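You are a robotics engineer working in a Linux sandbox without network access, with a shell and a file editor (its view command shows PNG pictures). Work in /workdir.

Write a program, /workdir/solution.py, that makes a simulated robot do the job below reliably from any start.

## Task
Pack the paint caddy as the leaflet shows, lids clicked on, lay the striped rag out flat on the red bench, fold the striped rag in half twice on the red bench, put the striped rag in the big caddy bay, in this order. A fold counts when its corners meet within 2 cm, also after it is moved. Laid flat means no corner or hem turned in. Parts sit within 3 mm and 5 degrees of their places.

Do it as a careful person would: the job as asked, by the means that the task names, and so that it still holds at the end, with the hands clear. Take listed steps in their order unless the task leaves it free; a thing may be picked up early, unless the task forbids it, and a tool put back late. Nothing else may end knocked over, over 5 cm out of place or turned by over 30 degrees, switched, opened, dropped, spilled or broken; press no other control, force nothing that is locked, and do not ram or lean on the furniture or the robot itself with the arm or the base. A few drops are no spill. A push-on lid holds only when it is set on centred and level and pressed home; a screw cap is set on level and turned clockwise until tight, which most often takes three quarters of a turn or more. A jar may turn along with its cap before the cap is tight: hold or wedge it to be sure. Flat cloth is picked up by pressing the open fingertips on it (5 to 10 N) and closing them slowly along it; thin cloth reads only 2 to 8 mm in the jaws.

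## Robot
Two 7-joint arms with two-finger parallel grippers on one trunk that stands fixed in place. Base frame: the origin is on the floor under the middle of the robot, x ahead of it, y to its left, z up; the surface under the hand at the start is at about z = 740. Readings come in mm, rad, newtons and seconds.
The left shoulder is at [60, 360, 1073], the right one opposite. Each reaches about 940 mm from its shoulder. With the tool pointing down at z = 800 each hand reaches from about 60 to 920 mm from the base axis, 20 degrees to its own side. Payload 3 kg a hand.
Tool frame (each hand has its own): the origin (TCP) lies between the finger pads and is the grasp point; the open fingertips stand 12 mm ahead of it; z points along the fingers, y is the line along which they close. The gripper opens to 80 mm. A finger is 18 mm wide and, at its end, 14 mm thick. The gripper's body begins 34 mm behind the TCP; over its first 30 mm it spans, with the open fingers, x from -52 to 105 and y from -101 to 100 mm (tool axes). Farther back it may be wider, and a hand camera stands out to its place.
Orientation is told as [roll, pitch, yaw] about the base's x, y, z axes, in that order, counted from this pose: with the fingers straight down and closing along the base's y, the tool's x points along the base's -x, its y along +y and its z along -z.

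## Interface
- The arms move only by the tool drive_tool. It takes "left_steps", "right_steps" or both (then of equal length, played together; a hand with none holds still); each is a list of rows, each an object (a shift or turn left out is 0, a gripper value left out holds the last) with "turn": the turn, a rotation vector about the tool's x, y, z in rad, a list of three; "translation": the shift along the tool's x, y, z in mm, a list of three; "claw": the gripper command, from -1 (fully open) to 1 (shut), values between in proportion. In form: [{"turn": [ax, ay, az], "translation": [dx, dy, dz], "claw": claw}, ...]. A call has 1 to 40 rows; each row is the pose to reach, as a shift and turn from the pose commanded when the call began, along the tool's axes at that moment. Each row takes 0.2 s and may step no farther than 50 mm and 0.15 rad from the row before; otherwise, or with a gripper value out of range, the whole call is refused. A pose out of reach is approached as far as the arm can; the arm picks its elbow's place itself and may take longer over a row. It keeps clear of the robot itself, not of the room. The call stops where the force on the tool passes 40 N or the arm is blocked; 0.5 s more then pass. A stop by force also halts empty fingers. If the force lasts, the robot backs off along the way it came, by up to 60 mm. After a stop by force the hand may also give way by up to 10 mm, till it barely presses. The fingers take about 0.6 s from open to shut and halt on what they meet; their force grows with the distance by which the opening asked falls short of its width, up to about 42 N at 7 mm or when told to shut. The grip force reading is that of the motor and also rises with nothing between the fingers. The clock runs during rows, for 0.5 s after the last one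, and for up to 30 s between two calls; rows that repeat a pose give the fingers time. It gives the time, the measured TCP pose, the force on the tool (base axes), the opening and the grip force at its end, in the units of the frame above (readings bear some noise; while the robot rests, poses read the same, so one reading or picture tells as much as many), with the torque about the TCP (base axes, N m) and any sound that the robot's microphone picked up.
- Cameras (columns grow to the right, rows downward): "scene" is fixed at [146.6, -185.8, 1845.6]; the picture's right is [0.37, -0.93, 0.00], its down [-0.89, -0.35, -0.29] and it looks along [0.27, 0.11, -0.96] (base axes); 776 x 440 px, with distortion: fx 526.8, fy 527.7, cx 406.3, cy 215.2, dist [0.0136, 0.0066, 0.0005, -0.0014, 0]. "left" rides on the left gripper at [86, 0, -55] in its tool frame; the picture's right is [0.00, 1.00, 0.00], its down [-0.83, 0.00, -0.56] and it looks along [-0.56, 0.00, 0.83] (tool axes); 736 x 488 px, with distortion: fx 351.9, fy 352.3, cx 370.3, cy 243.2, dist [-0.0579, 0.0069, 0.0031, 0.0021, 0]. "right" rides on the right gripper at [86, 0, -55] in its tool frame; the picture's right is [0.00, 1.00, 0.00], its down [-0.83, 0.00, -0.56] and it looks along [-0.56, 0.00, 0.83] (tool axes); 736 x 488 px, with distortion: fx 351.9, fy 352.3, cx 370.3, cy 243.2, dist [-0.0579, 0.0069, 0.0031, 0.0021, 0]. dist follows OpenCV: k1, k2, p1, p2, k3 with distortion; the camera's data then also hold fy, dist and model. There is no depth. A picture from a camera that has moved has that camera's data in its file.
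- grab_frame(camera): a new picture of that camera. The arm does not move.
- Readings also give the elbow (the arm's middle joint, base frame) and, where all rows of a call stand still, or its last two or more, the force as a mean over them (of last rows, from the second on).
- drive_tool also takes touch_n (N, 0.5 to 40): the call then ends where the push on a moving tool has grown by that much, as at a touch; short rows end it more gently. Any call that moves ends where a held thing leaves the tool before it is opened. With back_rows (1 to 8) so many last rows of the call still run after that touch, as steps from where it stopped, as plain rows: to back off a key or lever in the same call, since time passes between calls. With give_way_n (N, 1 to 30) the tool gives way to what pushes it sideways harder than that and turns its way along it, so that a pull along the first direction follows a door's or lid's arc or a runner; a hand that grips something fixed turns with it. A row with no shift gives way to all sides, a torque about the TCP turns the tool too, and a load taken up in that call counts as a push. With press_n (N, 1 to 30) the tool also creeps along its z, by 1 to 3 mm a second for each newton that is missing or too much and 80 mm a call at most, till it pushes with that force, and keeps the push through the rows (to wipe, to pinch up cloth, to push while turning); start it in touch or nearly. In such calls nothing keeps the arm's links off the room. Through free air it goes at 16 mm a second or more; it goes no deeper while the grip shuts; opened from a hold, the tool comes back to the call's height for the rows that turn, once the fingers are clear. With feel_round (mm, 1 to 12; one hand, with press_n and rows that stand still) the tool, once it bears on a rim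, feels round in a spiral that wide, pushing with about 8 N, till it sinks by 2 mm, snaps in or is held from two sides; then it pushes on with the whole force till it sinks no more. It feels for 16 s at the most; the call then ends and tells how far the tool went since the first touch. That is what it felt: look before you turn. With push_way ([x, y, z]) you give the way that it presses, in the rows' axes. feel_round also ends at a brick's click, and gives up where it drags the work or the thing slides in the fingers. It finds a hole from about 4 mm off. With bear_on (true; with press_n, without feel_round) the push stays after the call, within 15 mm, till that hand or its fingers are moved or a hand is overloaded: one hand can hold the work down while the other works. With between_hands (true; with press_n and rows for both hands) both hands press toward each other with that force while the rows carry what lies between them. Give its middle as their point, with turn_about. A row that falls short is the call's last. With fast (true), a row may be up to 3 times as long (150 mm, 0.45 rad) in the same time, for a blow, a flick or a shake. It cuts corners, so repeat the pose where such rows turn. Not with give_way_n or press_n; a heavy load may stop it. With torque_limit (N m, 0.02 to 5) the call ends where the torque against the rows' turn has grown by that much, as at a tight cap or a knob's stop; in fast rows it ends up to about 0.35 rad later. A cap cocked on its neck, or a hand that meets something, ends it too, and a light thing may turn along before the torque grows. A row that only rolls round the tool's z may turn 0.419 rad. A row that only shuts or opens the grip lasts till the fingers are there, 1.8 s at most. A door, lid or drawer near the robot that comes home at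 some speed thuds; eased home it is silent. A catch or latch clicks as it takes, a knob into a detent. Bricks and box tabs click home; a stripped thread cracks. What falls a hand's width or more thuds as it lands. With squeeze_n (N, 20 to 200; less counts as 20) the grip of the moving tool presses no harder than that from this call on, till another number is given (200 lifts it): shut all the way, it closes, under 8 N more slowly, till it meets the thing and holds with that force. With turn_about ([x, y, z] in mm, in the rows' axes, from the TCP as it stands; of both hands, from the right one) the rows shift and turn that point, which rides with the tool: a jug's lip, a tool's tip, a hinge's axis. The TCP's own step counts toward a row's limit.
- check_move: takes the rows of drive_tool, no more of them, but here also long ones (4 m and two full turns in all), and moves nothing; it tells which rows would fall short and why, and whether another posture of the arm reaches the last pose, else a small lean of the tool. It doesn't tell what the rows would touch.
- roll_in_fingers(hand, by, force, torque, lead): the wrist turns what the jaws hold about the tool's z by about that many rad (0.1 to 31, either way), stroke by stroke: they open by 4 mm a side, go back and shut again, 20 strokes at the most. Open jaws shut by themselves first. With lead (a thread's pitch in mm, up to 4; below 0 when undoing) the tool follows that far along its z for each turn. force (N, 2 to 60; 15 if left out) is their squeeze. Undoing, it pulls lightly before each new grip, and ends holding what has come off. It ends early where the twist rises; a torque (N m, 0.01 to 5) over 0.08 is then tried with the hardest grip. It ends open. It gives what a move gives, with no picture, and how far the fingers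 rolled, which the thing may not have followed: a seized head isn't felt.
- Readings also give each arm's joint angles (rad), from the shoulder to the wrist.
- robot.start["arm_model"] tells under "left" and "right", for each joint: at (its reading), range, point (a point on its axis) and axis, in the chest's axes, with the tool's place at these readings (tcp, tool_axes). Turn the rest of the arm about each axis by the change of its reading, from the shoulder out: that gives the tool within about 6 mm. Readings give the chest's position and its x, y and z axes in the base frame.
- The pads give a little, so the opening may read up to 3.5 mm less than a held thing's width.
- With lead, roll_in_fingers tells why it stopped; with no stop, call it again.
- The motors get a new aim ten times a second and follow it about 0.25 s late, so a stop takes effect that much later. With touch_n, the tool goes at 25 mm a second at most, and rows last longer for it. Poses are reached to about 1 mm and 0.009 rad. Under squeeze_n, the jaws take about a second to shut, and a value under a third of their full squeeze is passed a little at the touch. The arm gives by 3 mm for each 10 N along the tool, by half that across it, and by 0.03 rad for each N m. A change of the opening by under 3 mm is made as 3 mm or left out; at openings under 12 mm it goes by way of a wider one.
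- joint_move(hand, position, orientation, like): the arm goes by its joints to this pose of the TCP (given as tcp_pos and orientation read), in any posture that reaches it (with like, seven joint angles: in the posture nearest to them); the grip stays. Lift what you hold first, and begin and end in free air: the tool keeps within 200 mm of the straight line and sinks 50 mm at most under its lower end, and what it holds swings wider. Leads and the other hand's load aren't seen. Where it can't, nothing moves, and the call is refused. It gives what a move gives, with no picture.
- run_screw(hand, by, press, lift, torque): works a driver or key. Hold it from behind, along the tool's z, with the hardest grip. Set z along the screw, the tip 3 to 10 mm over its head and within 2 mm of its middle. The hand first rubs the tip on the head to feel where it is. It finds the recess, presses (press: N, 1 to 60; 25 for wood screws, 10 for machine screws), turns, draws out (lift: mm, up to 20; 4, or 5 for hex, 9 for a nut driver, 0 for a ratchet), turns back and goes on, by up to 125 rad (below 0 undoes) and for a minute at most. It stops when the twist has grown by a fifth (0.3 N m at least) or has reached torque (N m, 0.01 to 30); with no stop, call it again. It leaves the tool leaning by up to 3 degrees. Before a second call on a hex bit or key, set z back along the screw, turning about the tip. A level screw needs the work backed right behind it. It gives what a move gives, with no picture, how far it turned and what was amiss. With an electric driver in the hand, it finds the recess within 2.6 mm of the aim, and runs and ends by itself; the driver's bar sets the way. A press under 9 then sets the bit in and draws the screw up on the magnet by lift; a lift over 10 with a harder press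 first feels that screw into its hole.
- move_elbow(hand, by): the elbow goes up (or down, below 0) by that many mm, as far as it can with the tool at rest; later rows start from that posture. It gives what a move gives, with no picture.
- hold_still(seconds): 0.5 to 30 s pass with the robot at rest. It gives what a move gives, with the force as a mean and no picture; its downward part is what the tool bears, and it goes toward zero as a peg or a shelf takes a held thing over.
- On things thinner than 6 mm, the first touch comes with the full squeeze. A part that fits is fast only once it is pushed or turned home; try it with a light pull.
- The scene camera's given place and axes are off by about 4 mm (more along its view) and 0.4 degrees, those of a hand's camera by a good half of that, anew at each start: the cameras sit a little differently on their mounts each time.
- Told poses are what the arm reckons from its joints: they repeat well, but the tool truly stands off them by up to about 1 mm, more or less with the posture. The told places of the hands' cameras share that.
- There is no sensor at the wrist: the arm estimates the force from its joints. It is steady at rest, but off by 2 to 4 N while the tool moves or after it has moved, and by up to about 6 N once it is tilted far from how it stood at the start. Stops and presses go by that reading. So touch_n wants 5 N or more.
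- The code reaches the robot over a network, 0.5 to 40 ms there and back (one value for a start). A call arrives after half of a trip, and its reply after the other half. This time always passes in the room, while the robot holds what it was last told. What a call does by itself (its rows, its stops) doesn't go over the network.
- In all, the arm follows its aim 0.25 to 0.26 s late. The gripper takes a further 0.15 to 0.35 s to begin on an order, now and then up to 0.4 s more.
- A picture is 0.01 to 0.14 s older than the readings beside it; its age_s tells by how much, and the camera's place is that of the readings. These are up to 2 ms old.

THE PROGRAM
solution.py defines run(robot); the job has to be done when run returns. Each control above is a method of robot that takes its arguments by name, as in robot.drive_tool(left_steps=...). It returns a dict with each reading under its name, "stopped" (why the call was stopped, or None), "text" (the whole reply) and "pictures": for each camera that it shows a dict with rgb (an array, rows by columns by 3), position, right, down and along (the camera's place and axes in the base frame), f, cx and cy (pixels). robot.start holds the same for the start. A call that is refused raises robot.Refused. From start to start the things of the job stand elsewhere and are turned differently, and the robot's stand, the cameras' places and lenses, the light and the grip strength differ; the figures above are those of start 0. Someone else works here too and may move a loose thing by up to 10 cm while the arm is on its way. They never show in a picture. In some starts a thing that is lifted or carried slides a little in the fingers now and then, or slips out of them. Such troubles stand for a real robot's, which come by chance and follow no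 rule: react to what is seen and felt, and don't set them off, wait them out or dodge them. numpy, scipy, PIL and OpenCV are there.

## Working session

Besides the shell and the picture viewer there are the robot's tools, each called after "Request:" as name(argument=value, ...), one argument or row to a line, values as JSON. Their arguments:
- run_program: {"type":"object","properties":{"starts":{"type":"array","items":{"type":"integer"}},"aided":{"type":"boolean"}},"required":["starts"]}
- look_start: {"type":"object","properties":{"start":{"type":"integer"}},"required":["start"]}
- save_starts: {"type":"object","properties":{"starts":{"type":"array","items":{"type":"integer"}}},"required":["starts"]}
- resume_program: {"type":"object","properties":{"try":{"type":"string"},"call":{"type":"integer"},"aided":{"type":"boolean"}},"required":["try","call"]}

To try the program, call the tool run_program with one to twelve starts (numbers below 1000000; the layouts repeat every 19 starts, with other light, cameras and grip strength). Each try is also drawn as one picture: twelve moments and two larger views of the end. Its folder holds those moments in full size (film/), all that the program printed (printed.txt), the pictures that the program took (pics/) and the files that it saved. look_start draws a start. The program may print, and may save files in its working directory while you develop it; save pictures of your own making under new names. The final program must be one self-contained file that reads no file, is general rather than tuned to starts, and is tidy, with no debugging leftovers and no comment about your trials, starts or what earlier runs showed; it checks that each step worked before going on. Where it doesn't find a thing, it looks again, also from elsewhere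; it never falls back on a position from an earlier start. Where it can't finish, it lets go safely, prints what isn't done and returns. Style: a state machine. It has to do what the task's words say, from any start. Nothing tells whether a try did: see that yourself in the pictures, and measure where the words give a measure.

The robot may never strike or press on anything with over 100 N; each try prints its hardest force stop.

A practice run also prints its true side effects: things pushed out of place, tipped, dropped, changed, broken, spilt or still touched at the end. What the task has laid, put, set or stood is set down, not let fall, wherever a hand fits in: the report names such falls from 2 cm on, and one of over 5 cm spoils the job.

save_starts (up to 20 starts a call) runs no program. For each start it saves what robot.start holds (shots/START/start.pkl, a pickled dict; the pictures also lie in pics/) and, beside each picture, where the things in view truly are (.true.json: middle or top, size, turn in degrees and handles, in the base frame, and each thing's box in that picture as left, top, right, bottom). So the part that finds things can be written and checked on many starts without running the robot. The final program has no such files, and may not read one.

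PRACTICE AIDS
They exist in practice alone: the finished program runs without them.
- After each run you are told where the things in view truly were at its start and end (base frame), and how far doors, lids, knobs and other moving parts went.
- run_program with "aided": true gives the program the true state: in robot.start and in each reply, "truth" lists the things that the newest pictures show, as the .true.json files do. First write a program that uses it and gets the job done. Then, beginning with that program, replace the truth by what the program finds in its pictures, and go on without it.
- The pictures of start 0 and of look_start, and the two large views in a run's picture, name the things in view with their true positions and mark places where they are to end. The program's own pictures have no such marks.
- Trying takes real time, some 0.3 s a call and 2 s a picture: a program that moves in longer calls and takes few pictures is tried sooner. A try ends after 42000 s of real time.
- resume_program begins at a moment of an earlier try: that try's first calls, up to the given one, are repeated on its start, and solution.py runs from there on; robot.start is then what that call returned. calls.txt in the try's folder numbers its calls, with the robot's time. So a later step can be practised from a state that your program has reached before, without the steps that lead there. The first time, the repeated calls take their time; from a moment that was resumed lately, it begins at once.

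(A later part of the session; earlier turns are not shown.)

```bash
cd /workdir && cat parts/20_sight.py
```

```text
# ---------------------------------------------------------------- pictures

BENCH_Z = 740.0
UNKNOWN, BENCH, RED, WOOD, WHITE, ORANGE, YELLOW, BLUE, GREEN, HIDDEN = range(10)
PAINTS = {"green": GREEN, "blue": BLUE, "yellow": YELLOW, "orange": ORANGE}
CAMERA_PLACE = np.array([86.0, 0.0, -55.0])
CAMERA_AXES = np.array([[0, 1, 0], [-0.8266, 0, -0.5628], [-0.5628, 0, 0.8266]])


def votes(good, bad=-1.0):
    """Score for each class of pixel: 1 for the good ones, 0 where nothing can be seen."""
    table = np.full(HIDDEN + 1, bad, np.float32)
    table[list(good)] = 1.0
    table[HIDDEN] = 0.0
    return table


class View:
    """A picture of a hand's camera with its geometry, each pixel classed by its colour."""

    def __init__(self, picture, opening, mount):
        self.rgb = np.ascontiguousarray(picture["rgb"], np.uint8)
        self.smooth = cv2.GaussianBlur(self.rgb.astype(np.float32) / 255, (0, 0), 0.8)
        u, _, vt = np.linalg.svd(np.array([picture[k] for k in ("right", "down", "along")], float))
        self.told = np.array(picture["position"], float), u @ vt
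        self.lens = np.array([[picture["f"], 0, picture["cx"]],
                              [0, picture.get("fy", picture["f"]), picture["cy"]], [0, 0, 1.0]])
        self.distortion = np.array(picture.get("dist", np.zeros(5)), float)
        self.remount(mount)
        self.classes = self._classify()
        self._hide_fingers(opening)

    def remount(self, mount):
        """Correct the told pose by a shift and a turn of the camera on its mount."""
        place, axes = self.told
        self.place = place + mount[:3] @ axes
        self.axes = turned(mount[3:]) @ axes

    def _classify(self):
        hue, saturation, value = cv2.split(cv2.cvtColor(self.smooth, cv2.COLOR_RGB2HSV))
        hue = (hue + 60) % 360 - 60
        reddish = (hue > -25) & (hue < 15) & (saturation > 0.2)
        bench_hue, bench_saturation = 9.0, 0.43
        if reddish.mean() > 0.08:
            bench_hue, bench_saturation = np.median(hue[reddish]), np.median(saturation[reddish])
        warm = np.clip(bench_hue + 5.5, 12.5, 17.0)
        classes = np.full(hue.shape, UNKNOWN, np.uint8)
        classes[(hue > -25) & (hue <= warm + 3)] = BENCH
        classes[(hue > -25) & (hue <= warm) & (saturation > min(bench_saturation + 0.1, 0.56))] = RED
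        classes[(hue > 26) & (hue < 62)] = WOOD
        classes[(hue > warm) & (hue < 29) & (saturation > 0.4)] = ORANGE
        classes[(hue > 38) & (hue < 68) & (saturation > np.clip(0.47 - 0.012 * (hue - 42), 0.33, 1))] = YELLOW
        classes[saturation < 0.2] = WHITE
        classes[(hue >= 68) & (hue < 170) & (saturation > 0.13)] = GREEN
        classes[(hue > 190) & (hue < 245) & (saturation > 0.2)] = BLUE
        classes[value < 0.09] = UNKNOWN
        return classes

    def _hide_fingers(self, opening):
        pad = [(-2, 14), (16, 14), (16, -10), (-2, -10)]
        shank = [(3, -8), (16, 14), (29, -34), (29, -45), (8, -45)]
        for side in (-1, 1):
            for outline in (pad, shank):
                points = np.array([(x, side * (opening / 2 + y), z) for y, z in outline for x in (-12, 12)])
                pixels = self._pixels((points - CAMERA_PLACE) @ CAMERA_AXES.T)
                hull = cv2.convexHull(pixels.round().astype(np.int32))
                cv2.fillConvexPoly(self.classes, hull, HIDDEN)
                cv2.polylines(self.classes, [hull], True, HIDDEN, 10)

    def hide(self, points):
        """Leave out of account the part of the picture that these points span."""
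        cv2.fillConvexPoly(self.classes, cv2.convexHull(self.project(points).round().astype(np.int32)), HIDDEN)

    def _pixels(self, local):
        depth = np.maximum(local[..., 2], np.linalg.norm(local[..., :2], axis=-1) / 3 + 1e-6)
        x, y = local[..., 0] / depth, local[..., 1] / depth
        k1, k2, p1, p2, k3 = self.distortion
        r2 = x * x + y * y
        gain = 1 + r2 * (k1 + r2 * (k2 + r2 * k3))
        bent = np.stack([x * gain + 2 * p1 * x * y + p2 * (r2 + 2 * x * x),
                         y * gain + 2 * p2 * x * y + p1 * (r2 + 2 * y * y)], -1)
        return bent * np.diag(self.lens)[:2] + self.lens[:2, 2]

    def project(self, points):
        return self._pixels((np.asarray(points, float) - self.place) @ self.axes.T)

    def rays(self, pixels):
        pixels = np.asarray(pixels, float).reshape(-1, 1, 2)
        flat = cv2.undistortPoints(pixels, self.lens, self.distortion).reshape(-1, 2)
        return np.column_stack([flat, np.ones(len(flat))]) @ self.axes

    def onto(self, pixels, z):
        """Where the rays of these pixels pass the height z."""
        rays = self.rays(pixels)
        return self.place + rays * ((z - self.place[2]) / rays[:, 2])[:, None]

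    def classes_at(self, points):
        column, row = np.moveaxis(self.project(points).round().astype(int), -1, 0)
        rows, columns = self.classes.shape
        inside = (column >= 0) & (column < columns) & (row >= 0) & (row < rows)
        found = self.classes[row.clip(0, rows - 1), column.clip(0, columns - 1)]
        return np.where(inside, found, HIDDEN).astype(np.uint8)

    def colours_at(self, points):
        """Colours at a two-dimensional array of points."""
        return cv2.remap(self.smooth, self.project(points).astype(np.float32), None, cv2.INTER_LINEAR)

    def edges_near(self, points, normals, reach):
        """The sharpest change of colour along the normal of each point, and whether there is one."""
        offsets = np.linspace(-reach, reach, 25)
        lines = points[:, None] + normals[:, None] * offsets[:, None]
        colours = np.log(self.colours_at(lines) + 0.03)
        slope = np.linalg.norm(ndimage.gaussian_filter1d(colours, 1.2, axis=1, order=1, mode="nearest"), axis=2)
        peak = slope.argmax(axis=1).clip(1, len(offsets) - 2)
        before, top, after = (slope[np.arange(len(points)), peak + k] for k in (-1, 0, 1))
        found = (self.classes_at(lines) != HIDDEN).all(axis=1) & (peak > 2) & (peak < len(offsets) - 3)
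        found &= top / (offsets[1] - offsets[0]) > 0.05
        fine = peak + 0.5 * (after - before) / np.maximum(2 * top - before - after, 1e-6)
        return points + normals * np.interp(fine, np.arange(len(offsets)), offsets)[:, None], found


class Grid:
    """Square cells over the bench; the first index runs along x, the second along y."""

    def __init__(self, middle, reach, cell):
        self.cell = cell
        self.half = int(math.ceil(reach / cell))
        self.origin = np.asarray(middle, float)[:2] - self.half * cell
        self.xy = self.origin + cell * np.moveaxis(np.indices((2 * self.half + 1,) * 2), 0, -1)

    def level(self, z):
        return np.dstack([self.xy, np.full(self.xy.shape[:2], float(z))])

    def read(self, cells, xy):
        index = np.round((np.asarray(xy)[..., :2] - self.origin) / self.cell).astype(int)
        index = index.clip(0, 2 * self.half)
        return cells[index[..., 0], index[..., 1]]


def placed(pose, points):
    """Points of a thing's own frame in the base frame, for its pose (x, y, yaw)."""
    points = np.array(points, float)
    cos, sin = heading(pose[2])
    points[..., :2] = points[..., :2] @ np.array([[cos, sin], [-sin, cos]]) + pose[:2]
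    return points


def within(pose, points):
    """Points of the base frame in the frame of a thing at this pose (x, y, yaw)."""
    points = np.array(points, float)
    points[..., :2] -= pose[:2]
    return placed(np.array([0.0, 0.0, -pose[2]]), points)


def patch(x0, x1, y0, y1, nx, ny):
    return np.array([(x, y) for x in np.linspace(x0, x1, nx) for y in np.linspace(y0, y1, ny)])


def border(half_x, half_y, count):
    return np.vstack([patch(-half_x, half_x, -half_y, half_y, *n) for n in ((count, 2), (2, count))])


def match_pattern(views, pattern, z, middle, reach, yaws, cell):
    """Best pose (x, y, yaw) of a flat pattern of (points, votes, weight), and its score up to 1."""
    margin = int(max(np.linalg.norm(points, axis=1).max() for points, _, _ in pattern) / cell) + 2
    grid = Grid(middle, reach + margin * cell, cell)
    seen = np.array([view.classes_at(grid.level(z)) for view in views])
    shown = np.maximum((seen != HIDDEN).sum(axis=0), 1).astype(np.float32)
    size = len(shown) - 2 * margin
    whole = sum(weight for _, _, weight in pattern)
    layers = [table[seen].sum(axis=0) / shown * (weight / whole / len(points)) for points, table, weight in pattern]
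    best = None, -1e9
    for yaw in yaws:
        total = np.zeros((size, size), np.float32)
        for (points, _, _), layer in zip(pattern, layers):
            for i, j in np.round(placed(np.array([0, 0, yaw]), points) / cell).astype(int) + margin:
                total += layer[i:i + size, j:j + size]
        total = cv2.GaussianBlur(total, (0, 0), 0.7)
        i, j = np.unravel_index(total.argmax(), total.shape)
        if total[i, j] > best[1]:
            best = np.array([*grid.xy[i + margin, j + margin], yaw]), float(total[i, j])
    return best


def find_pattern(views, pattern, z, middle, reach):
    """Search for a flat pattern at any turn, first coarsely, then finely."""
    pose, _ = match_pattern(views, pattern, z, middle, reach, np.radians(np.arange(-180, 180, 4)), 4.0)
    return match_pattern(views, pattern, z, pose, 8, pose[2] + np.radians(np.arange(-4, 4.1, 0.5)), 1.0)


def climb(score, start, steps, rounds):
    """Maximise a score by pattern search, halving the steps each round."""
    best, top = np.array(start, float), score(np.array(start, float))
    steps = np.array(steps, float)
    for _ in range(rounds):
        for _ in range(12):
            before = top
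            for step in steps:
                for trial in (best + step, best - step):
                    value = score(trial)
                    if value > top:
                        best, top = trial, value
                        break
            if top == before:
                break
        steps /= 2
    return best, top


# ---------------------------------------------------------------- caddy and brush
# The caddy's frame: x runs along the holes toward the orange one, y toward the big bay.

CADDY_HALF = np.array([142.0, 167.0])
CADDY_TOP, CADDY_FLOOR, SLOT_FLOOR = BENCH_Z + 36, BENCH_Z + 6, BENCH_Z + 20
HOLES = {"green": (-102.0, -75.0), "blue": (-34.0, -75.0), "yellow": (34.0, -75.0), "orange": (102.0, -75.0)}
SLOT_MIDDLE = np.array([0.0, -138.0])
BAY_MIDDLE, BAY_HALF = np.array([0.0, 69.0]), np.array([136.0, 92.0])
NOT_WOOD = votes((BENCH, RED, WHITE, BLUE, UNKNOWN))
CADDY_PATTERN = [(patch(x - 19, x + 19, -42, -32, 5, 2), votes([PAINTS[paint]]), 1.0)
                 for paint, (x, _) in HOLES.items()]
CADDY_PATTERN += [(border(139, 164, 12), votes([WOOD]), 3.0), (border(147, 172, 12), NOT_WOOD, 1.5),
                  (patch(-68, 68, -40, -28, 3, 2), votes([WOOD]), 1.0)]

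# The brush's frame: x runs toward the bristles.
BRUSH_THICK = 16.0
BRUSH_SIDE = np.array([(-104, 7.0), (-70, 9.7), (-18, 6.8), (25, 18.5), (104, 19.0)])


def along_brush(x0, x1, count, offset):
    xs = np.linspace(x0, x1, count)
    ys = np.interp(xs, *BRUSH_SIDE.T) + offset
    return np.vstack([np.column_stack([xs, ys]), np.column_stack([xs, -ys])])


BRUSH_PATTERN = [(along_brush(-100, 22, 16, -3), votes([RED]), 3.0),
                 (along_brush(-100, 10, 10, 6), votes((BENCH, WOOD, WHITE, UNKNOWN)), 1.0),
                 (patch(28, 55, -16, 16, 4, 4), votes([WHITE]), 2.0),
                 (patch(62, 98, -16, 16, 4, 4), votes((WOOD, YELLOW)), 2.0),
                 (along_brush(28, 56, 3, 4), votes((BENCH, RED, WOOD, ORANGE, UNKNOWN)), 0.5)]


def edge_line(start, end, z, gap):
    """Rows of (x, y, z, normal x, normal y) along a straight edge."""
    start, end = np.array(start, float), np.array(end, float)
    count = max(int(norm(end - start) / gap), 1)
    along = unit(end - start)
    return [(*(start + (end - start) * (k + 0.5) / count), z, along[1], -along[0]) for k in range(count)]


def edge_box(x0, x1, y0, y1, z, gap):
    corners = [(x0, y0), (x1, y0), (x1, y1), (x0, y1)]
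    return [row for k in range(4) for row in edge_line(corners[k - 1], corners[k], z, gap)]


def caddy_edges():
    rows = edge_box(-142, 142, -167, 167, CADDY_TOP, 9) + edge_box(-136, 136, -23, 161, CADDY_TOP, 12)
    rows += edge_box(-136, 136, -161, -115, CADDY_TOP, 12)
    for x, y in HOLES.values():
        rows += edge_box(x - 22, x + 22, -44.5, -29.5, CADDY_TOP, 5)
        rows += [(*((x, y) + 27.2 * heading(a)), CADDY_TOP, *heading(a)) for a in np.arange(24) * math.pi / 12]
    return np.array(rows)


def brush_edges():
    """Edges of the brush, their heights counted from its middle."""
    rows = edge_line((25, -15), (25, 15), 6.5, 2.5) + edge_line((58, -15), (58, 15), 8.0, 2.5)
    for side in (np.array([1, 1]), np.array([1, -1])):
        for start, end in zip(BRUSH_SIDE, BRUSH_SIDE[1:]):
            rows += edge_line(start * side, end * side, 5.0, 6)
    return np.array(rows)


CADDY_EDGES, BRUSH_EDGES = caddy_edges(), brush_edges()


def trace_edges(view, pose, edges, reach, blockers=()):
    """The model's edge points that show in a picture, and the pixels where they show."""
    normals = placed(np.array([0, 0, pose[2]]), np.column_stack([edges[:, 3:], np.zeros(len(edges))]))
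    points, usable = view.edges_near(placed(pose, edges[:, :3]), normals, reach)
    for thing in blockers:
        usable &= ~thing.covers(view.place, points - view.place, 4.0)
    return edges[usable], view.project(points[usable])


def edge_errors(view, pose, edges, pixels):
    if not len(edges):
        return np.zeros(0)
    seen = within(pose, view.onto(pixels, edges[:, 2]))
    return ((seen[:, :2] - edges[:, :2]) * edges[:, 3:]).sum(axis=1)


def fit_edges(view, pose, edges, blockers=()):
    """Refine a pose (x, y, yaw) on edges; also tells how many points bear it out along x and y."""
    start = pose
    for reach in (3.5, 2.5):
        found, pixels = trace_edges(view, pose, edges, reach, blockers)
        pose = least_squares(
            lambda p: np.concatenate([edge_errors(view, p, found, pixels), (p - start) * (0.1, 0.1, 10)]),
            pose, loss="soft_l1" if reach > 3 else "cauchy", f_scale=0.4, x_scale=(1, 1, 0.01)).x
    agreeing = found[abs(edge_errors(view, pose, found, pixels)) < 0.8]
    return pose, (agreeing[:, 3:] ** 2).sum(axis=0), len(agreeing) / max(len(found), 1)


def calibrate(views, pose):
    """How a camera truly sits on its mount, and the caddy's pose, from several views of the caddy."""
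    def errors(values):
        parts = [values[3:6] / 4, values[6:] / 0.01]
        for view, (found, pixels) in zip(views, traces):
            view.remount(values[3:])
            parts.append(edge_errors(view, values[:3], found, pixels))
        return np.concatenate(parts)

    values = np.concatenate([pose, np.zeros(6)])
    yaws = pose[2] + np.radians(np.arange(-2, 2.1, 0.5))
    guesses = [match_pattern([view], CADDY_PATTERN, CADDY_TOP, pose, 14, yaws, 1.0)[0] for view in views]
    guesses = [fit_edges(view, guess, CADDY_EDGES)[0] for view, guess in zip(views, guesses)]
    for reach, loss in ((3.5, "soft_l1"), (3.0, "cauchy"), (2.5, "cauchy")):
        traces = [trace_edges(view, guess, CADDY_EDGES, reach) for view, guess in zip(views, guesses)]
        values = least_squares(errors, values, loss=loss, f_scale=0.4,
                               x_scale=(1, 1, 0.01, 1, 1, 1, 0.005, 0.005, 0.005)).x
        left = errors(values)[6:]
        guesses = [values[:3]] * len(views)
    return values[3:], values[:3], float(np.mean(abs(left) < 0.8)) if len(left) > 200 else 0.0


# ---------------------------------------------------------------- pots and lids

SIZES = {"pot": (26.0, 62.0), "lid": (29.0, 15.0)}
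POT_BAND = (-19.0, 16.5)
GLARED = {GREEN: [WHITE], BLUE: [WHITE], YELLOW: [WHITE, WOOD], ORANGE: [WHITE, UNKNOWN]}
BLANK, PAINTED, GLOSSY, PLAIN, RING = range(5)


class Thing:
    """A pot, lid or brush: its middle, and its axes as columns (z is up when it stands)."""

    def __init__(self, kind, paint, middle, axes=np.eye(3)):
        self.kind, self.paint = kind, paint
        self.middle, self.axes = np.array(middle, float), axes

    @property
    def name(self):
        return self.kind, self.paint

    @property
    def tilt(self):
        return math.acos(np.clip(self.axes[2, 2], -1, 1))

    def moved(self, shift, turn=np.zeros(3)):
        return Thing(self.kind, self.paint, self.middle + shift, turned(turn) @ self.axes)

    def carried(self, place, axes):
        """The thing, given in a tool's frame, in the base frame."""
        return Thing(self.kind, self.paint, place + axes @ self.middle, axes @ self.axes)

    def held(self, place, axes):
        """The thing in the frame of a tool at this pose."""
        return self.carried(-axes.T @ place, axes.T)

    def _pierce(self, eye, rays, radius):
        """Heights along the axis at which rays enter and leave a tube, and which of them meet it."""
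        eye, rays = (eye - self.middle) @ self.axes, rays @ self.axes
        a = rays[:, 0] ** 2 + rays[:, 1] ** 2 + 1e-9
        b = rays[:, :2] @ eye[:2]
        room = b * b - a * (eye[:2] @ eye[:2] - radius ** 2)
        root = np.sqrt(np.maximum(room, 0))
        return eye[2] + rays[:, 2] * (-b - root) / a, eye[2] + rays[:, 2] * (-b + root) / a, room > 0

    def covers(self, eye, rays, grown=0.0):
        radius, height = SIZES[self.kind]
        enter, leave, met = self._pierce(eye, rays, radius + grown)
        half = height / 2 + grown
        return met & (np.minimum(enter, leave) < half) & (np.maximum(enter, leave) > -half)

    def render(self, eye, rays):
        """What each ray should show: a painted side, a glossy top, plain white, or the ring just around."""
        radius, height = SIZES[self.kind]
        parts = np.where(self.covers(eye, rays, 3.0), RING, BLANK)
        body = self.covers(eye, rays)
        enter = self._pierce(eye, rays, radius)[0]
        parts[body] = PAINTED
        if self.kind == "lid":
            parts[body & (abs(enter) > height / 2)] = GLOSSY
            return parts
        parts[body & (enter > POT_BAND[1])] = PLAIN
        parts[body & (enter < POT_BAND[0])] = BLANK
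        enter, leave, met = self._pierce(eye, rays, radius - 2.5)
        mouth = met & (enter > height / 2) & (leave < height / 2)
        parts[mouth] = np.where(leave[mouth] < height / 2 - 7, GLOSSY, BLANK)
        return parts

    def contours(self, eye):
        """Points of its edges as seen from this place, and the edges' directions, in its own frame."""
        radius, height = SIZES[self.kind]
        eye = (eye - self.middle) @ self.axes
        facing, span = bearing(eye), math.acos(min(radius / norm(eye[:2]), 1.0))
        far, near = np.arange(span, 2 * math.pi - span, 0.1), np.arange(0.15 - span, span - 0.15, 0.1)
        if self.kind == "pot":
            arcs = [(radius, height / 2, far), (radius - 2, height / 2, near)]
            arcs += [(radius, z, near) for z in POT_BAND]
        else:
            arcs = [(radius - 0.5, height / 2, far), (radius, -height / 2, near)]
        rows = [(*(r * heading(facing + a)), z, *heading(facing + a + math.pi / 2), 0)
                for r, z, angles in arcs for a in angles]
        rows += [(*(radius * heading(facing + a)), z, 0, 0, 1) for a in (-span, span) if span > 0.5
                 for z in np.arange(max(2 - height / 2, POT_BAND[0]), height / 2 - 1, 2.5)]
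        return np.array(rows)[:, :3], np.array(rows)[:, 3:]

    def snapped(self, view, freedoms, above=-np.inf):
        """The pose that these (shift, turn) freedoms give on a picture's edges, and the share that agree."""
        freedoms = np.array(freedoms)

        def posed(amounts):
            return self.moved(*np.split(amounts @ freedoms, 2))

        def errors(amounts):
            thing = posed(amounts)
            gaps = ((thing.middle + local @ thing.axes.T - seen) * normals).sum(axis=1)
            return np.concatenate([gaps[found], 0.3 * amounts])

        amounts = np.zeros(len(freedoms))
        for reach, loss in ((4.5, "soft_l1"), (3.0, "cauchy"), (2.0, "cauchy")):
            thing = posed(amounts)
            local, tangents = thing.contours(view.place)
            points = thing.middle + local @ thing.axes.T
            normals = np.cross(tangents @ thing.axes.T, points - view.place)
            normals /= np.linalg.norm(normals, axis=1)[:, None]
            seen, found = view.edges_near(points, normals, reach)
            shown = (view.classes_at(points) != HIDDEN) & (points[:, 2] > above)
            found &= shown
            amounts = least_squares(errors, amounts, loss=loss, f_scale=0.4).x
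        agreeing = np.sum(abs(errors(amounts)[:found.sum()]) < 0.8)
        return posed(amounts), agreeing / max(shown.sum(), 20)

    def outline(self):
        """Points over its top and rims, to keep clear of."""
        if self.kind == "brush":
            local = [(x, y, BRUSH_THICK / 2) for x, y in along_brush(-104, 104, 18, 0)]
        else:
            radius, height = SIZES[self.kind]
            local = [(*(r * heading(a)), z) for a in np.arange(20) * math.pi / 10
                     for r, z in ((radius, height / 2), (radius / 2, height / 2), (radius, 0), (radius, -height / 2))]
        return self.middle + np.array(local) @ self.axes.T


class Likeness:
    """Compares a pot or lid at trial poses with the pixels around a place in some pictures."""

    def __init__(self, views, thing, reach, grain):
        self.paint = PAINTS[thing.paint]
        self.table = np.stack([np.zeros(HIDDEN + 1), votes([self.paint]), votes([self.paint]), votes([WHITE]),
                               -0.5 * votes([self.paint], 0.0)])
        self.table[GLOSSY, GLARED[self.paint]] = -0.1
        self.samples = []
        for view in views:
            sight = unit(thing.middle - view.place)
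            across = unit(np.cross(sight, view.axes[1]))
            offsets = Grid((0, 0), reach, grain).xy.reshape(-1, 2)
            offsets = offsets[np.linalg.norm(offsets, axis=1) <= reach]
            points = thing.middle + offsets @ np.array([across, np.cross(sight, across)])
            self.samples.append((view.place, points - view.place, view.classes_at(points)))

    def score(self, thing):
        return sum(self.table[thing.render(eye, rays), seen].sum() for eye, rays, seen in self.samples)

    def fit(self, thing, steps, rounds):
        """The best pose that steps of (shift, turn) lead to, and its score."""
        change, score = climb(lambda c: self.score(thing.moved(c[:3], c[3:])), np.zeros(6), steps, rounds)
        return thing.moved(change[:3], change[3:]), score

    def quality(self, thing):
        """From 0 to 1: how surely the pictures show this thing at this pose."""
        parts = np.concatenate([thing.render(eye, rays) for eye, rays, _ in self.samples])
        seen = np.concatenate([seen for _, _, seen in self.samples])
        around = np.concatenate([thing.covers(eye, rays, 9.0) & ~thing.covers(eye, rays, 4.0)
                                 for eye, rays, _ in self.samples])

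        def share(where, wanted):
            shown = seen[where & (seen != HIDDEN)]
            return float(np.isin(shown, wanted).mean()) if len(shown) > 0.45 * where.sum() else 0.0

        coloured = (parts == PAINTED) | (parts == GLOSSY)
        sure = share(coloured, self.paint)
        glared = share(parts == GLOSSY, GLARED[self.paint]) * np.sum(parts == GLOSSY) / max(coloured.sum(), 1)
        quality = sure + min(0.6 * glared, 4 * sure) - max(share(around, self.paint) - 0.25, 0.0)
        return min(quality, 0.4 + share(parts == PLAIN, WHITE)) if thing.kind == "pot" else quality


def shifts(step, *directions):
    return [np.concatenate([step * np.asarray(d, float), np.zeros(3)]) for d in directions]


def turns(step, *directions):
    return [np.concatenate([np.zeros(3), step * np.asarray(d, float)]) for d in directions]


LEVEL = np.eye(3)[:2]


def paint_spots(view, paint, z, middle, reach):
    """Places at the height z where a picture shows a blob of this paint, the likeliest first."""
    grid = Grid(middle, reach + 60, 4.0)
    seen = view.classes_at(grid.level(z))
    mask = (seen == PAINTS[paint]).astype(np.float32)
    blob = cv2.GaussianBlur(mask, (0, 0), 4) - cv2.GaussianBlur(mask, (0, 0), 12)
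    ground = cv2.GaussianBlur(np.isin(seen, (BENCH, RED, WOOD)).astype(np.float32), (0, 0), 12)
    peaks = (blob > 0.22) & (blob == ndimage.maximum_filter(blob, 9)) & (ground > 0.15)
    peaks &= np.linalg.norm(grid.xy - middle[:2], axis=2) < reach
    return grid.xy[peaks][np.argsort(-(blob + 0.5 * ground)[peaks])][:5]
```

```bash
cd /workdir && cat parts/30_cell.py parts/90_main.py; for f in dev/spy.py dev/e3.py dev/tail.py dev/rl.py dev/lib.py dev/lg.sh dev/mont.py; do echo "### $f"; cat $f; done
```

```text
# ---------------------------------------------------------------- the workplace

class State(enum.Enum):
    SURVEY = enum.auto()
    CHOOSE = enum.auto()
    SEARCH = enum.auto()
    PICK = enum.auto()
    SET_DOWN = enum.auto()
    SEAT_POT = enum.auto()
    FIT_LID = enum.auto()
    LAY_BRUSH = enum.auto()
    TRIM_BRUSH = enum.auto()
    CHECK_CADDY = enum.auto()
    READ_RAG = enum.auto()
    RECOVER = enum.auto()
    GIVE_UP = enum.auto()
    DONE = enum.auto()


BENCH_HALF = np.array([340.0, 615.0])
BARE = (BENCH, RED)
NOT_BARE = votes(set(range(HIDDEN)) - set(BARE))
BENCH_PATTERN = [(border(*(BENCH_HALF - 8), 30), votes(BARE), 1.0), (border(*(BENCH_HALF + 8), 30), NOT_BARE, 1.0),
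                 (patch(-280, 280, -550, 550, 5, 8), votes(BARE), 0.5)]
# The leaflet's frame: the origin is the middle of its lower edge, and it leans back along x.
LEAFLET_PATTERN = [(patch(4, 16, -204, 204, 2, 24), votes([WHITE]), 3.0),
                   (patch(-16, -6, -204, 204, 2, 24), votes(BARE, -0.3), 2.0),
                   (patch(2, 12, -218, 218, 2, 2), votes(BARE), 1.0),
                   (patch(60, 160, -190, 190, 3, 10), votes((WHITE, WOOD)), 2.0)]
LEAFLET_POINTS = np.array([(x, y, BENCH_Z + min(10 + 1.9 * x, 265)) for x, y in patch(0, 195, -210, 210, 14, 22)])
CADDY_POINTS = np.array([at(xy, CADDY_TOP) for xy in np.vstack(
    [border(139, 164, 36), patch(-139, 139, -112, -26, 28, 7)])])
OVERVIEWS = [{"left": ((550, 270, 1180), (0, 0.4, 0)), "right": ((520, -280, 1180), (0, 0.4, 0))},
             {"left": ((680, 400, 1130), (0.3, 0.25, 0)), "right": ((440, -100, 1150), (0.3, 0.45, 0))},
             {"left": ((470, 170, 1150), (-0.4, 0.45, 0)), "right": ((620, -380, 1150), (-0.2, 0.35, 0))}]
PARKING = {"left": (np.array([400.0, 680.0, 1000.0]), attitude(0.5)),
           "right": (np.array([560.0, -400.0, 1070.0]), attitude(0.0, 0.35, 0.45))}


class Workplace:
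    """The robot, and what it has found out about the bench and the things on it."""

    def __init__(self, robot):
        self.robot = robot
        self.arms = Arms(robot)
        self.mounts = {}
        self.bench = self.caddy = self.leaflet = None
        self.things = {}
        self.packed = set()
        self.grid = Grid((620, 0), 760, 4.0)
        self.bare = np.zeros(self.grid.xy.shape[:2], bool)
        self.clutter = np.zeros((0, 3))

    def look(self, hand):
        picture = self.robot.grab_frame(camera=hand)["pictures"][hand]
        return View(picture, self.arms.width(hand), self.mounts.get(hand, np.zeros(6)))

    def look_at(self, hand, target, distance, axes):
        """Point the hand's camera at a place from this distance and take a picture."""
        place = target - axes @ (CAMERA_PLACE + distance * CAMERA_AXES[2])
        outward = unit(at(place - SHOULDER[hand], 0))
        for _ in range(60):
            span = stretch(hand, place, axes)
            if WRIST_NEAR + 15 < span < WRIST_FAR - 10 and clearance(place, axes, JAW, self.obstacles()) > 25:
                break
            place = place + (8 * outward if span <= WRIST_NEAR + 15 else 3 * UP - 8 * outward)
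        self.go(hand, place, axes, opening=JAW)
        return self.look(hand)

    def overview(self, number):
        """A picture from each hand, high above the bench."""
        poses = OVERVIEWS[number % len(OVERVIEWS)]
        self.arms.travel({hand: self.way(hand, np.array(place, float), attitude(*turn))
                          for hand, (place, turn) in poses.items()}, opening=JAW)
        return [self.look(hand) for hand in HANDS]

    def goal(self, name):
        """A pot, a lid or the brush where the leaflet shows it."""
        kind, paint = name
        spot, z = {"pot": (HOLES.get(paint), CADDY_FLOOR + 31), "lid": (HOLES.get(paint), CADDY_FLOOR + 60),
                   "brush": (SLOT_MIDDLE, SLOT_FLOOR + BRUSH_THICK / 2)}[kind]
        return Thing(kind, paint, at(placed(self.caddy, spot), z), turned(UP * self.caddy[2]))

    def ground(self, xy):
        """Height of what a thing at this place stands on."""
        local = within(self.caddy, xy[:2])
        if (abs(local) > CADDY_HALF).any():
            return BENCH_Z
        return CADDY_FLOOR if (abs(local - BAY_MIDDLE) < BAY_HALF).all() else CADDY_TOP

    def on_bench(self, points, margin):
        return (abs(within(self.bench, points)[..., :2]) < BENCH_HALF - margin).all(axis=-1)

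    def beside_caddy(self, points):
        """Distance of points from the caddy's sides."""
        return np.linalg.norm(np.maximum(abs(within(self.caddy, points)[..., :2]) - CADDY_HALF, 0), axis=-1)

    def beside_leaflet(self, points):
        local = within(self.leaflet, points)[..., :2] - (100, 0)
        return np.linalg.norm(np.maximum(abs(local) - (100, 210), 0), axis=-1)

    def obstacles(self, without=None):
        parts = [self.clutter, np.array([[0.0, 0.0, 0.0]])]
        parts += [thing.outline() for name, thing in self.things.items() if name != without]
        parts += [self.goal(name).outline() for name in self.packed if name != without]
        parts += [placed(pose, points) for pose, points in ((self.caddy, CADDY_POINTS), (self.leaflet, LEAFLET_POINTS))
                  if pose is not None]
        return np.vstack(parts)

    def way(self, hand, place, axes, load=None):
        """The lowest route on which the hand and its load pass over everything."""
        points = self.obstacles(load.name if load else None)
        start = self.arms.aim[hand][0]
        floor = BENCH_Z + 60 if norm((place - start)[:2]) > 15 else BENCH_Z
        for height in np.arange(max(min(start[2], place[2]), floor), BENCH_Z + 330, 10).tolist() + [BENCH_Z + 330]:
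            route = self.arms.route(hand, place, axes, height)
            poses = [(p + share * (q - p), a @ turned(share * turn_between(a, b)))
                     for (p, a), (q, b) in zip(route, route[1:-1]) for share in (0.0, 0.25, 0.5, 0.75, 1.0)]
            if all(self._passes(*pose, points, load) for pose in poses):
                break
        return route

    @staticmethod
    def _passes(place, axes, points, load):
        points = points[(abs(points - place)[:, :2] < 230).all(axis=1) & (points[:, 2] > place[2] - 130)]
        if load is not None:
            shape = load.carried(place, axes).outline()
            low, high = shape.min(axis=0) - (20, 20, 16), shape.max(axis=0) + (20, 20, 1e3)
            if low[2] < BENCH_Z + 10 or ((points > low) & (points < high)).all(axis=1).any():
                return False
        return not len(points) or min(clearance(place, axes, gap, points) for gap in (0, JAW)) > 24

    def go(self, hand, place, axes, load=None, opening=None):
        """Take a hand to a pose while the other one gets out of its way."""
        routes = {hand: self.way(hand, place, axes, load)}
        other = OTHER[hand]
        if norm(self.arms.aim[other][0] - PARKING[other][0]) > 20:
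            routes[other] = self.way(other, *PARKING[other])
        self.arms.travel(routes, opening={hand: opening})

    def find_furniture(self, views):
        """Find the bench, the caddy and the leaflet; true if all were seen."""
        bench, score = match_pattern(views, BENCH_PATTERN, BENCH_Z, (650, 0), 300,
                                     np.radians(np.arange(-16, 16.1, 1)), 5.0)
        if self.bench is None and score > 0.3:
            self.bench = bench
        if self.bench is None:
            return False
        leaflet, score = match_pattern(views, LEAFLET_PATTERN, BENCH_Z, self.bench, 520,
                                       self.bench[2] + np.radians(np.arange(-40, 40.1, 2)), 4.0)
        if score > 0.45:
            self.leaflet = leaflet
        caddy, score = find_pattern(views[1:], CADDY_PATTERN, CADDY_TOP, self.bench, 520)
        if score > 0.5:
            self.caddy = caddy
        return score > 0.5 and self.leaflet is not None

    def calibrate_camera(self, hand):
        """Find how the hand's camera sits on its mount by looking at the caddy from several sides."""
        target = at(placed(self.caddy, (-20, -50 if hand == "right" else 20)), CADDY_TOP)
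        outward = bearing(target - SHOULDER[hand])
        stands = {"right": ((0.8, 0.35, 330), (0.0, 0.0, 240), (-0.8, 0.35, 300)),
                  "left": ((0.6, 0.0, 400), (0.0, -0.2, 330), (-0.6, 0.0, 400))}[hand]
        views = [self.look_at(hand, target, distance, attitude(outward + yaw, pitch)) for yaw, pitch, distance in stands]
        mount, caddy, agreement = calibrate(views, self.caddy)
        if agreement < 0.55 or norm(mount[:3]) > 14:
            raise Setback(f"the {hand} camera's pictures of the caddy disagree")
        self.mounts[hand] = mount
        if hand == "right":
            self.caddy = caddy

    def confirm_caddy(self, view, load=None):
        """Refine the caddy's pose in a close picture; false if it is not where it was."""
        blockers = [self.goal(name) for name in self.packed] + ([load] if load else [])
        pose, support, agreement = fit_edges(view, self.caddy, CADDY_EDGES, [b for b in blockers if b.kind in SIZES])
        if support[0] < 9 or support[1] < 28 or agreement < 0.7 or norm((pose - self.caddy)[:2]) > 6:
            return False
        self.caddy = pose
        return True

    def map_bench(self, views):
        """Note where the bench is bare, and take whatever else lies on it for a heap of cloth."""
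        cells = self.grid.level(BENCH_Z)
        seen = np.array([view.classes_at(cells) for view in views])
        usable = self.on_bench(cells, 8) & (self.beside_caddy(cells) > 6) & (self.beside_leaflet(cells) > 6)
        self.bare = np.isin(seen, BARE).any(axis=0)
        for thing in self.things.values():
            index = np.round((thing.outline()[:, 1::-1] - self.grid.origin[::-1]) / self.grid.cell).astype(np.int32)
            under = cv2.fillConvexPoly(np.zeros(self.bare.shape, np.uint8), cv2.convexHull(index), 1)
            self.bare |= ndimage.binary_dilation(under, iterations=2)
        heap = ndimage.binary_opening(usable & ~self.bare & (seen != HIDDEN).any(axis=0), iterations=4)
        blobs, count = ndimage.label(heap)
        pale = ndimage.sum_labels((seen == WHITE).any(axis=0), blobs, np.arange(count + 1)) * self.grid.cell ** 2
        heap &= pale[blobs] > 4000
        depth = ndimage.distance_transform_edt(heap) * self.grid.cell
        self.clutter = np.dstack([self.grid.xy, BENCH_Z + np.minimum(8 + 1.6 * depth, 65)])[::2, ::2][heap[::2, ::2]]
        self.bare = usable & ~heap & (seen != HIDDEN).any(axis=0)

    def retreat(self):
        """Lift both hands clear, and bring an arm whose elbow has swung out back to an easy posture."""
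        arms = self.arms
        for hand in sorted(HANDS, key=lambda h: -arms.place(h)[2]):
            place, axes = arms.aim[hand]
            try:
                if place[2] < BENCH_Z + 170:
                    arms.move(hand, at(place, BENCH_Z + 170))
                cramped = abs(arms.reading[hand + "_joint angles"][2]) > 1.0
            except Setback:
                cramped = arms.place(hand)[2] > BENCH_Z + 120
            if cramped:
                arms.unwind(hand, *PARKING[hand])


def run(robot):
    site = Workplace(robot)
    packer = Packer(site)
    steps = {State.SURVEY: packer.survey, State.CHOOSE: packer.choose, State.SEARCH: packer.search,
             State.PICK: packer.pick, State.SET_DOWN: packer.set_down, State.SEAT_POT: packer.seat_pot,
             State.FIT_LID: packer.fit_lid, State.LAY_BRUSH: packer.lay_brush, State.TRIM_BRUSH: packer.trim_brush,
             State.CHECK_CADDY: packer.check_caddy, State.RECOVER: packer.recover,
             State.READ_RAG: lambda: rag_experiment(site)}
    state, setbacks = State.SURVEY, 0
    while state is not State.DONE and setbacks < 8:
        print("==", state.name, packer.name)
        try:
            state = steps[state]()
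        except (Setback, robot.Refused) as trouble:
            print(f"SETBACK {state.name}: {trouble}")
            setbacks += 1
            state = State.RECOVER
### dev/spy.py

import pickle as _pk, time as _tm
class Spy:
    def __init__(s, robot):
        s._r = robot; s.start = robot.start; s.Refused = robot.Refused; s.n = 0; s.log = []; s.truth = {}; s.t0=_tm.time()
        s._note(robot.start)
    def _note(s, r):
        for t in r.get('truth') or []: s.truth[t['name']] = t
    def __getattr__(s, name):
        def call(**kw):
            t = _tm.time()
            try: r = getattr(s._r, name)(**kw)
            except s.Refused as e:
                print('  REFUSED', name, e); raise
            s.n += 1; s._note(r)
            d = {k: v for k, v in r.items() if k != 'pictures'}
            d['call'] = name; d['kw'] = kw; d['n'] = s.n
            d['cams'] = {c: {k: v for k, v in p.items() if k != 'rgb'} for c, p in (r.get('pictures') or {}).items()}
            with open('log.pkl', 'ab') as f: _pk.dump(d, f)
            if name in ('drive_tool', 'joint_move', 'hold_still', 'move_elbow'):
                hs = [h for h in ('left', 'right') if h + '_steps' in kw or kw.get('hand') == h] or ['left', 'right']
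                known = ('time', 'left_', 'right_', 'chest', 'left joints', 'right joints')
                extra = [l for l in r['text'].split('\n') if not l.startswith(known)]
                o = {k: v for k, v in kw.items() if not k.endswith('_steps')}
                print(f"  #{s.n} t={r['time']} r={_tm.time()-t:.1f}", *[f"{h[0].upper()}{len(kw.get(h+'_steps',[]))} {r[h+'_tcp_pos']} o{r[h+'_orientation']} F{r[h+'_contact_force']} w{r[h+'_gripper_width']}" for h in hs], o or '', extra or '')
            elif name == 'grab_frame': print(f"  #{s.n} pic {kw['camera']}")
            else: print(f"  #{s.n} {name} {r['text'][:200]}")
            return r
        return call
### dev/e3.py
def rag_experiment(site):
    site.calibrate_camera('left'); print('MOUNTS', site.mounts)
    site.overview(0)
    return State.DONE
### dev/tail.py

_run = run
def run(robot):
    spy = Spy(robot)
    try: _run(spy)
    except Exception:
        import traceback; print('CRASH', traceback.format_exc())
    print('real', round(_tm.time() - spy.t0)); print(' ' * 3000)
### dev/rl.py
import pickle,glob,os,sys,json,cv2,numpy as np
def readlog(d):
    L=[]
    with open(d+'/log.pkl','rb') as f:
        while True:
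            try: L.append(pickle.load(f))
            except EOFError: break
    prev={}; known={}
    for l in L[::-1]: known.update({t['name']:t for t in l.get('truth') or []})
    for l in L:
        l['fresh']=[t['name'] for t in l.get('truth') or []]
        known.update({t['name']:t for t in l.get('truth') or []}); l['truth']=list(known.values())
    for l in L:
        if 'left_tcp_pos' in l: prev={k:v for k,v in l.items() if k.startswith(('left_','right_','time'))}
        else: l.update(prev)
    pics=sorted([p for p in glob.glob(d+'/pics/*.png') if not os.path.basename(p).startswith('000')],key=lambda p:int(os.path.basename(p).split('_')[0]))
    G=[l for l in L if l['call']=='grab_frame']
    for l,p in zip(G,pics[len(pics)-len(G):] if len(pics)>=len(G) else pics): l['png']=p
    return L
def getpic(l):
    c=l['kw']['camera']; d=dict(l['cams'][c]); d['rgb']=np.ascontiguousarray(cv2.imread(l['png'])[:,:,::-1]); return d
def tagged(d):
    tags=[l[4:].strip() for l in open(d+'/printed.txt') if l.startswith('PIC')]
    return list(zip(tags,[l for l in readlog(d) if l['call']=='grab_frame']))
def tr(l,n):
    return next((t for t in l.get('truth') or [] if t['name']==n),None)
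### dev/lib.py
import sys,time,collections; sys.path.insert(0,'/workdir/dev')
from rl import *; from mont import mont
for _f in sorted(glob.glob('/workdir/parts/*.py')): exec(compile(open(_f).read(),_f,'exec'))
np.set_printoptions(precision=2,suppress=True,linewidth=200)
PAL=np.array([(0,0,0),(90,90,150),(0,0,255),(120,170,200),(255,255,255),(0,128,255),(0,255,255),(255,80,0),(0,200,0),(90,90,90)],np.uint8)
def V(l,m=np.zeros(6)):
    c=l['kw']['camera']; return View(getpic(l),l[c+'_gripper_width'],m if c=='right' else np.zeros(6))
### dev/lg.sh
#!/bin/bash
# compact log
grep -v -E "^PIC|pic (left|right|scene)" $1/printed.txt | sed -E "s/'size': \[[^]]*\], //; s/'foot_top_z'/z/; s/\{'name': //; s/'centre': //; s/\.0([],])/\1/g; s/, /,/g; s/ r=[0-9.]+//" | cut -c1-${2:-230}
### dev/mont.py
import sys,cv2,numpy as np,os
def mont(files,out,cols=2,scale=1.0,rot=False):
    ims=[]
    for f in files:
        im=cv2.imread(f) if isinstance(f,str) else f
        if rot: im=im[::-1,::-1].copy()
        im=cv2.resize(im,None,fx=scale,fy=scale,interpolation=cv2.INTER_AREA if scale<1 else cv2.INTER_CUBIC)
        if isinstance(f,str): cv2.putText(im,'/'.join(f.split('/')[1:2]+f.split('/')[-1:])[:-4],(4,14),0,0.45,(0,255,255),1)
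        ims.append(im)
    h=max(i.shape[0] for i in ims);w=max(i.shape[1] for i in ims)
    ims=[cv2.copyMakeBorder(i,0,h-i.shape[0],0,w-i.shape[1],0) for i in ims]
    while len(ims)%cols: ims.append(ims[0]*0)
    cv2.imwrite(out,np.vstack([np.hstack(ims[k:k+cols]) for k in range(0,len(ims),cols)]))
if __name__=='__main__':
    a=sys.argv[1:]
    mont(a[4:],a[0],int(a[1]),float(a[2]),a[3]=='r')
```

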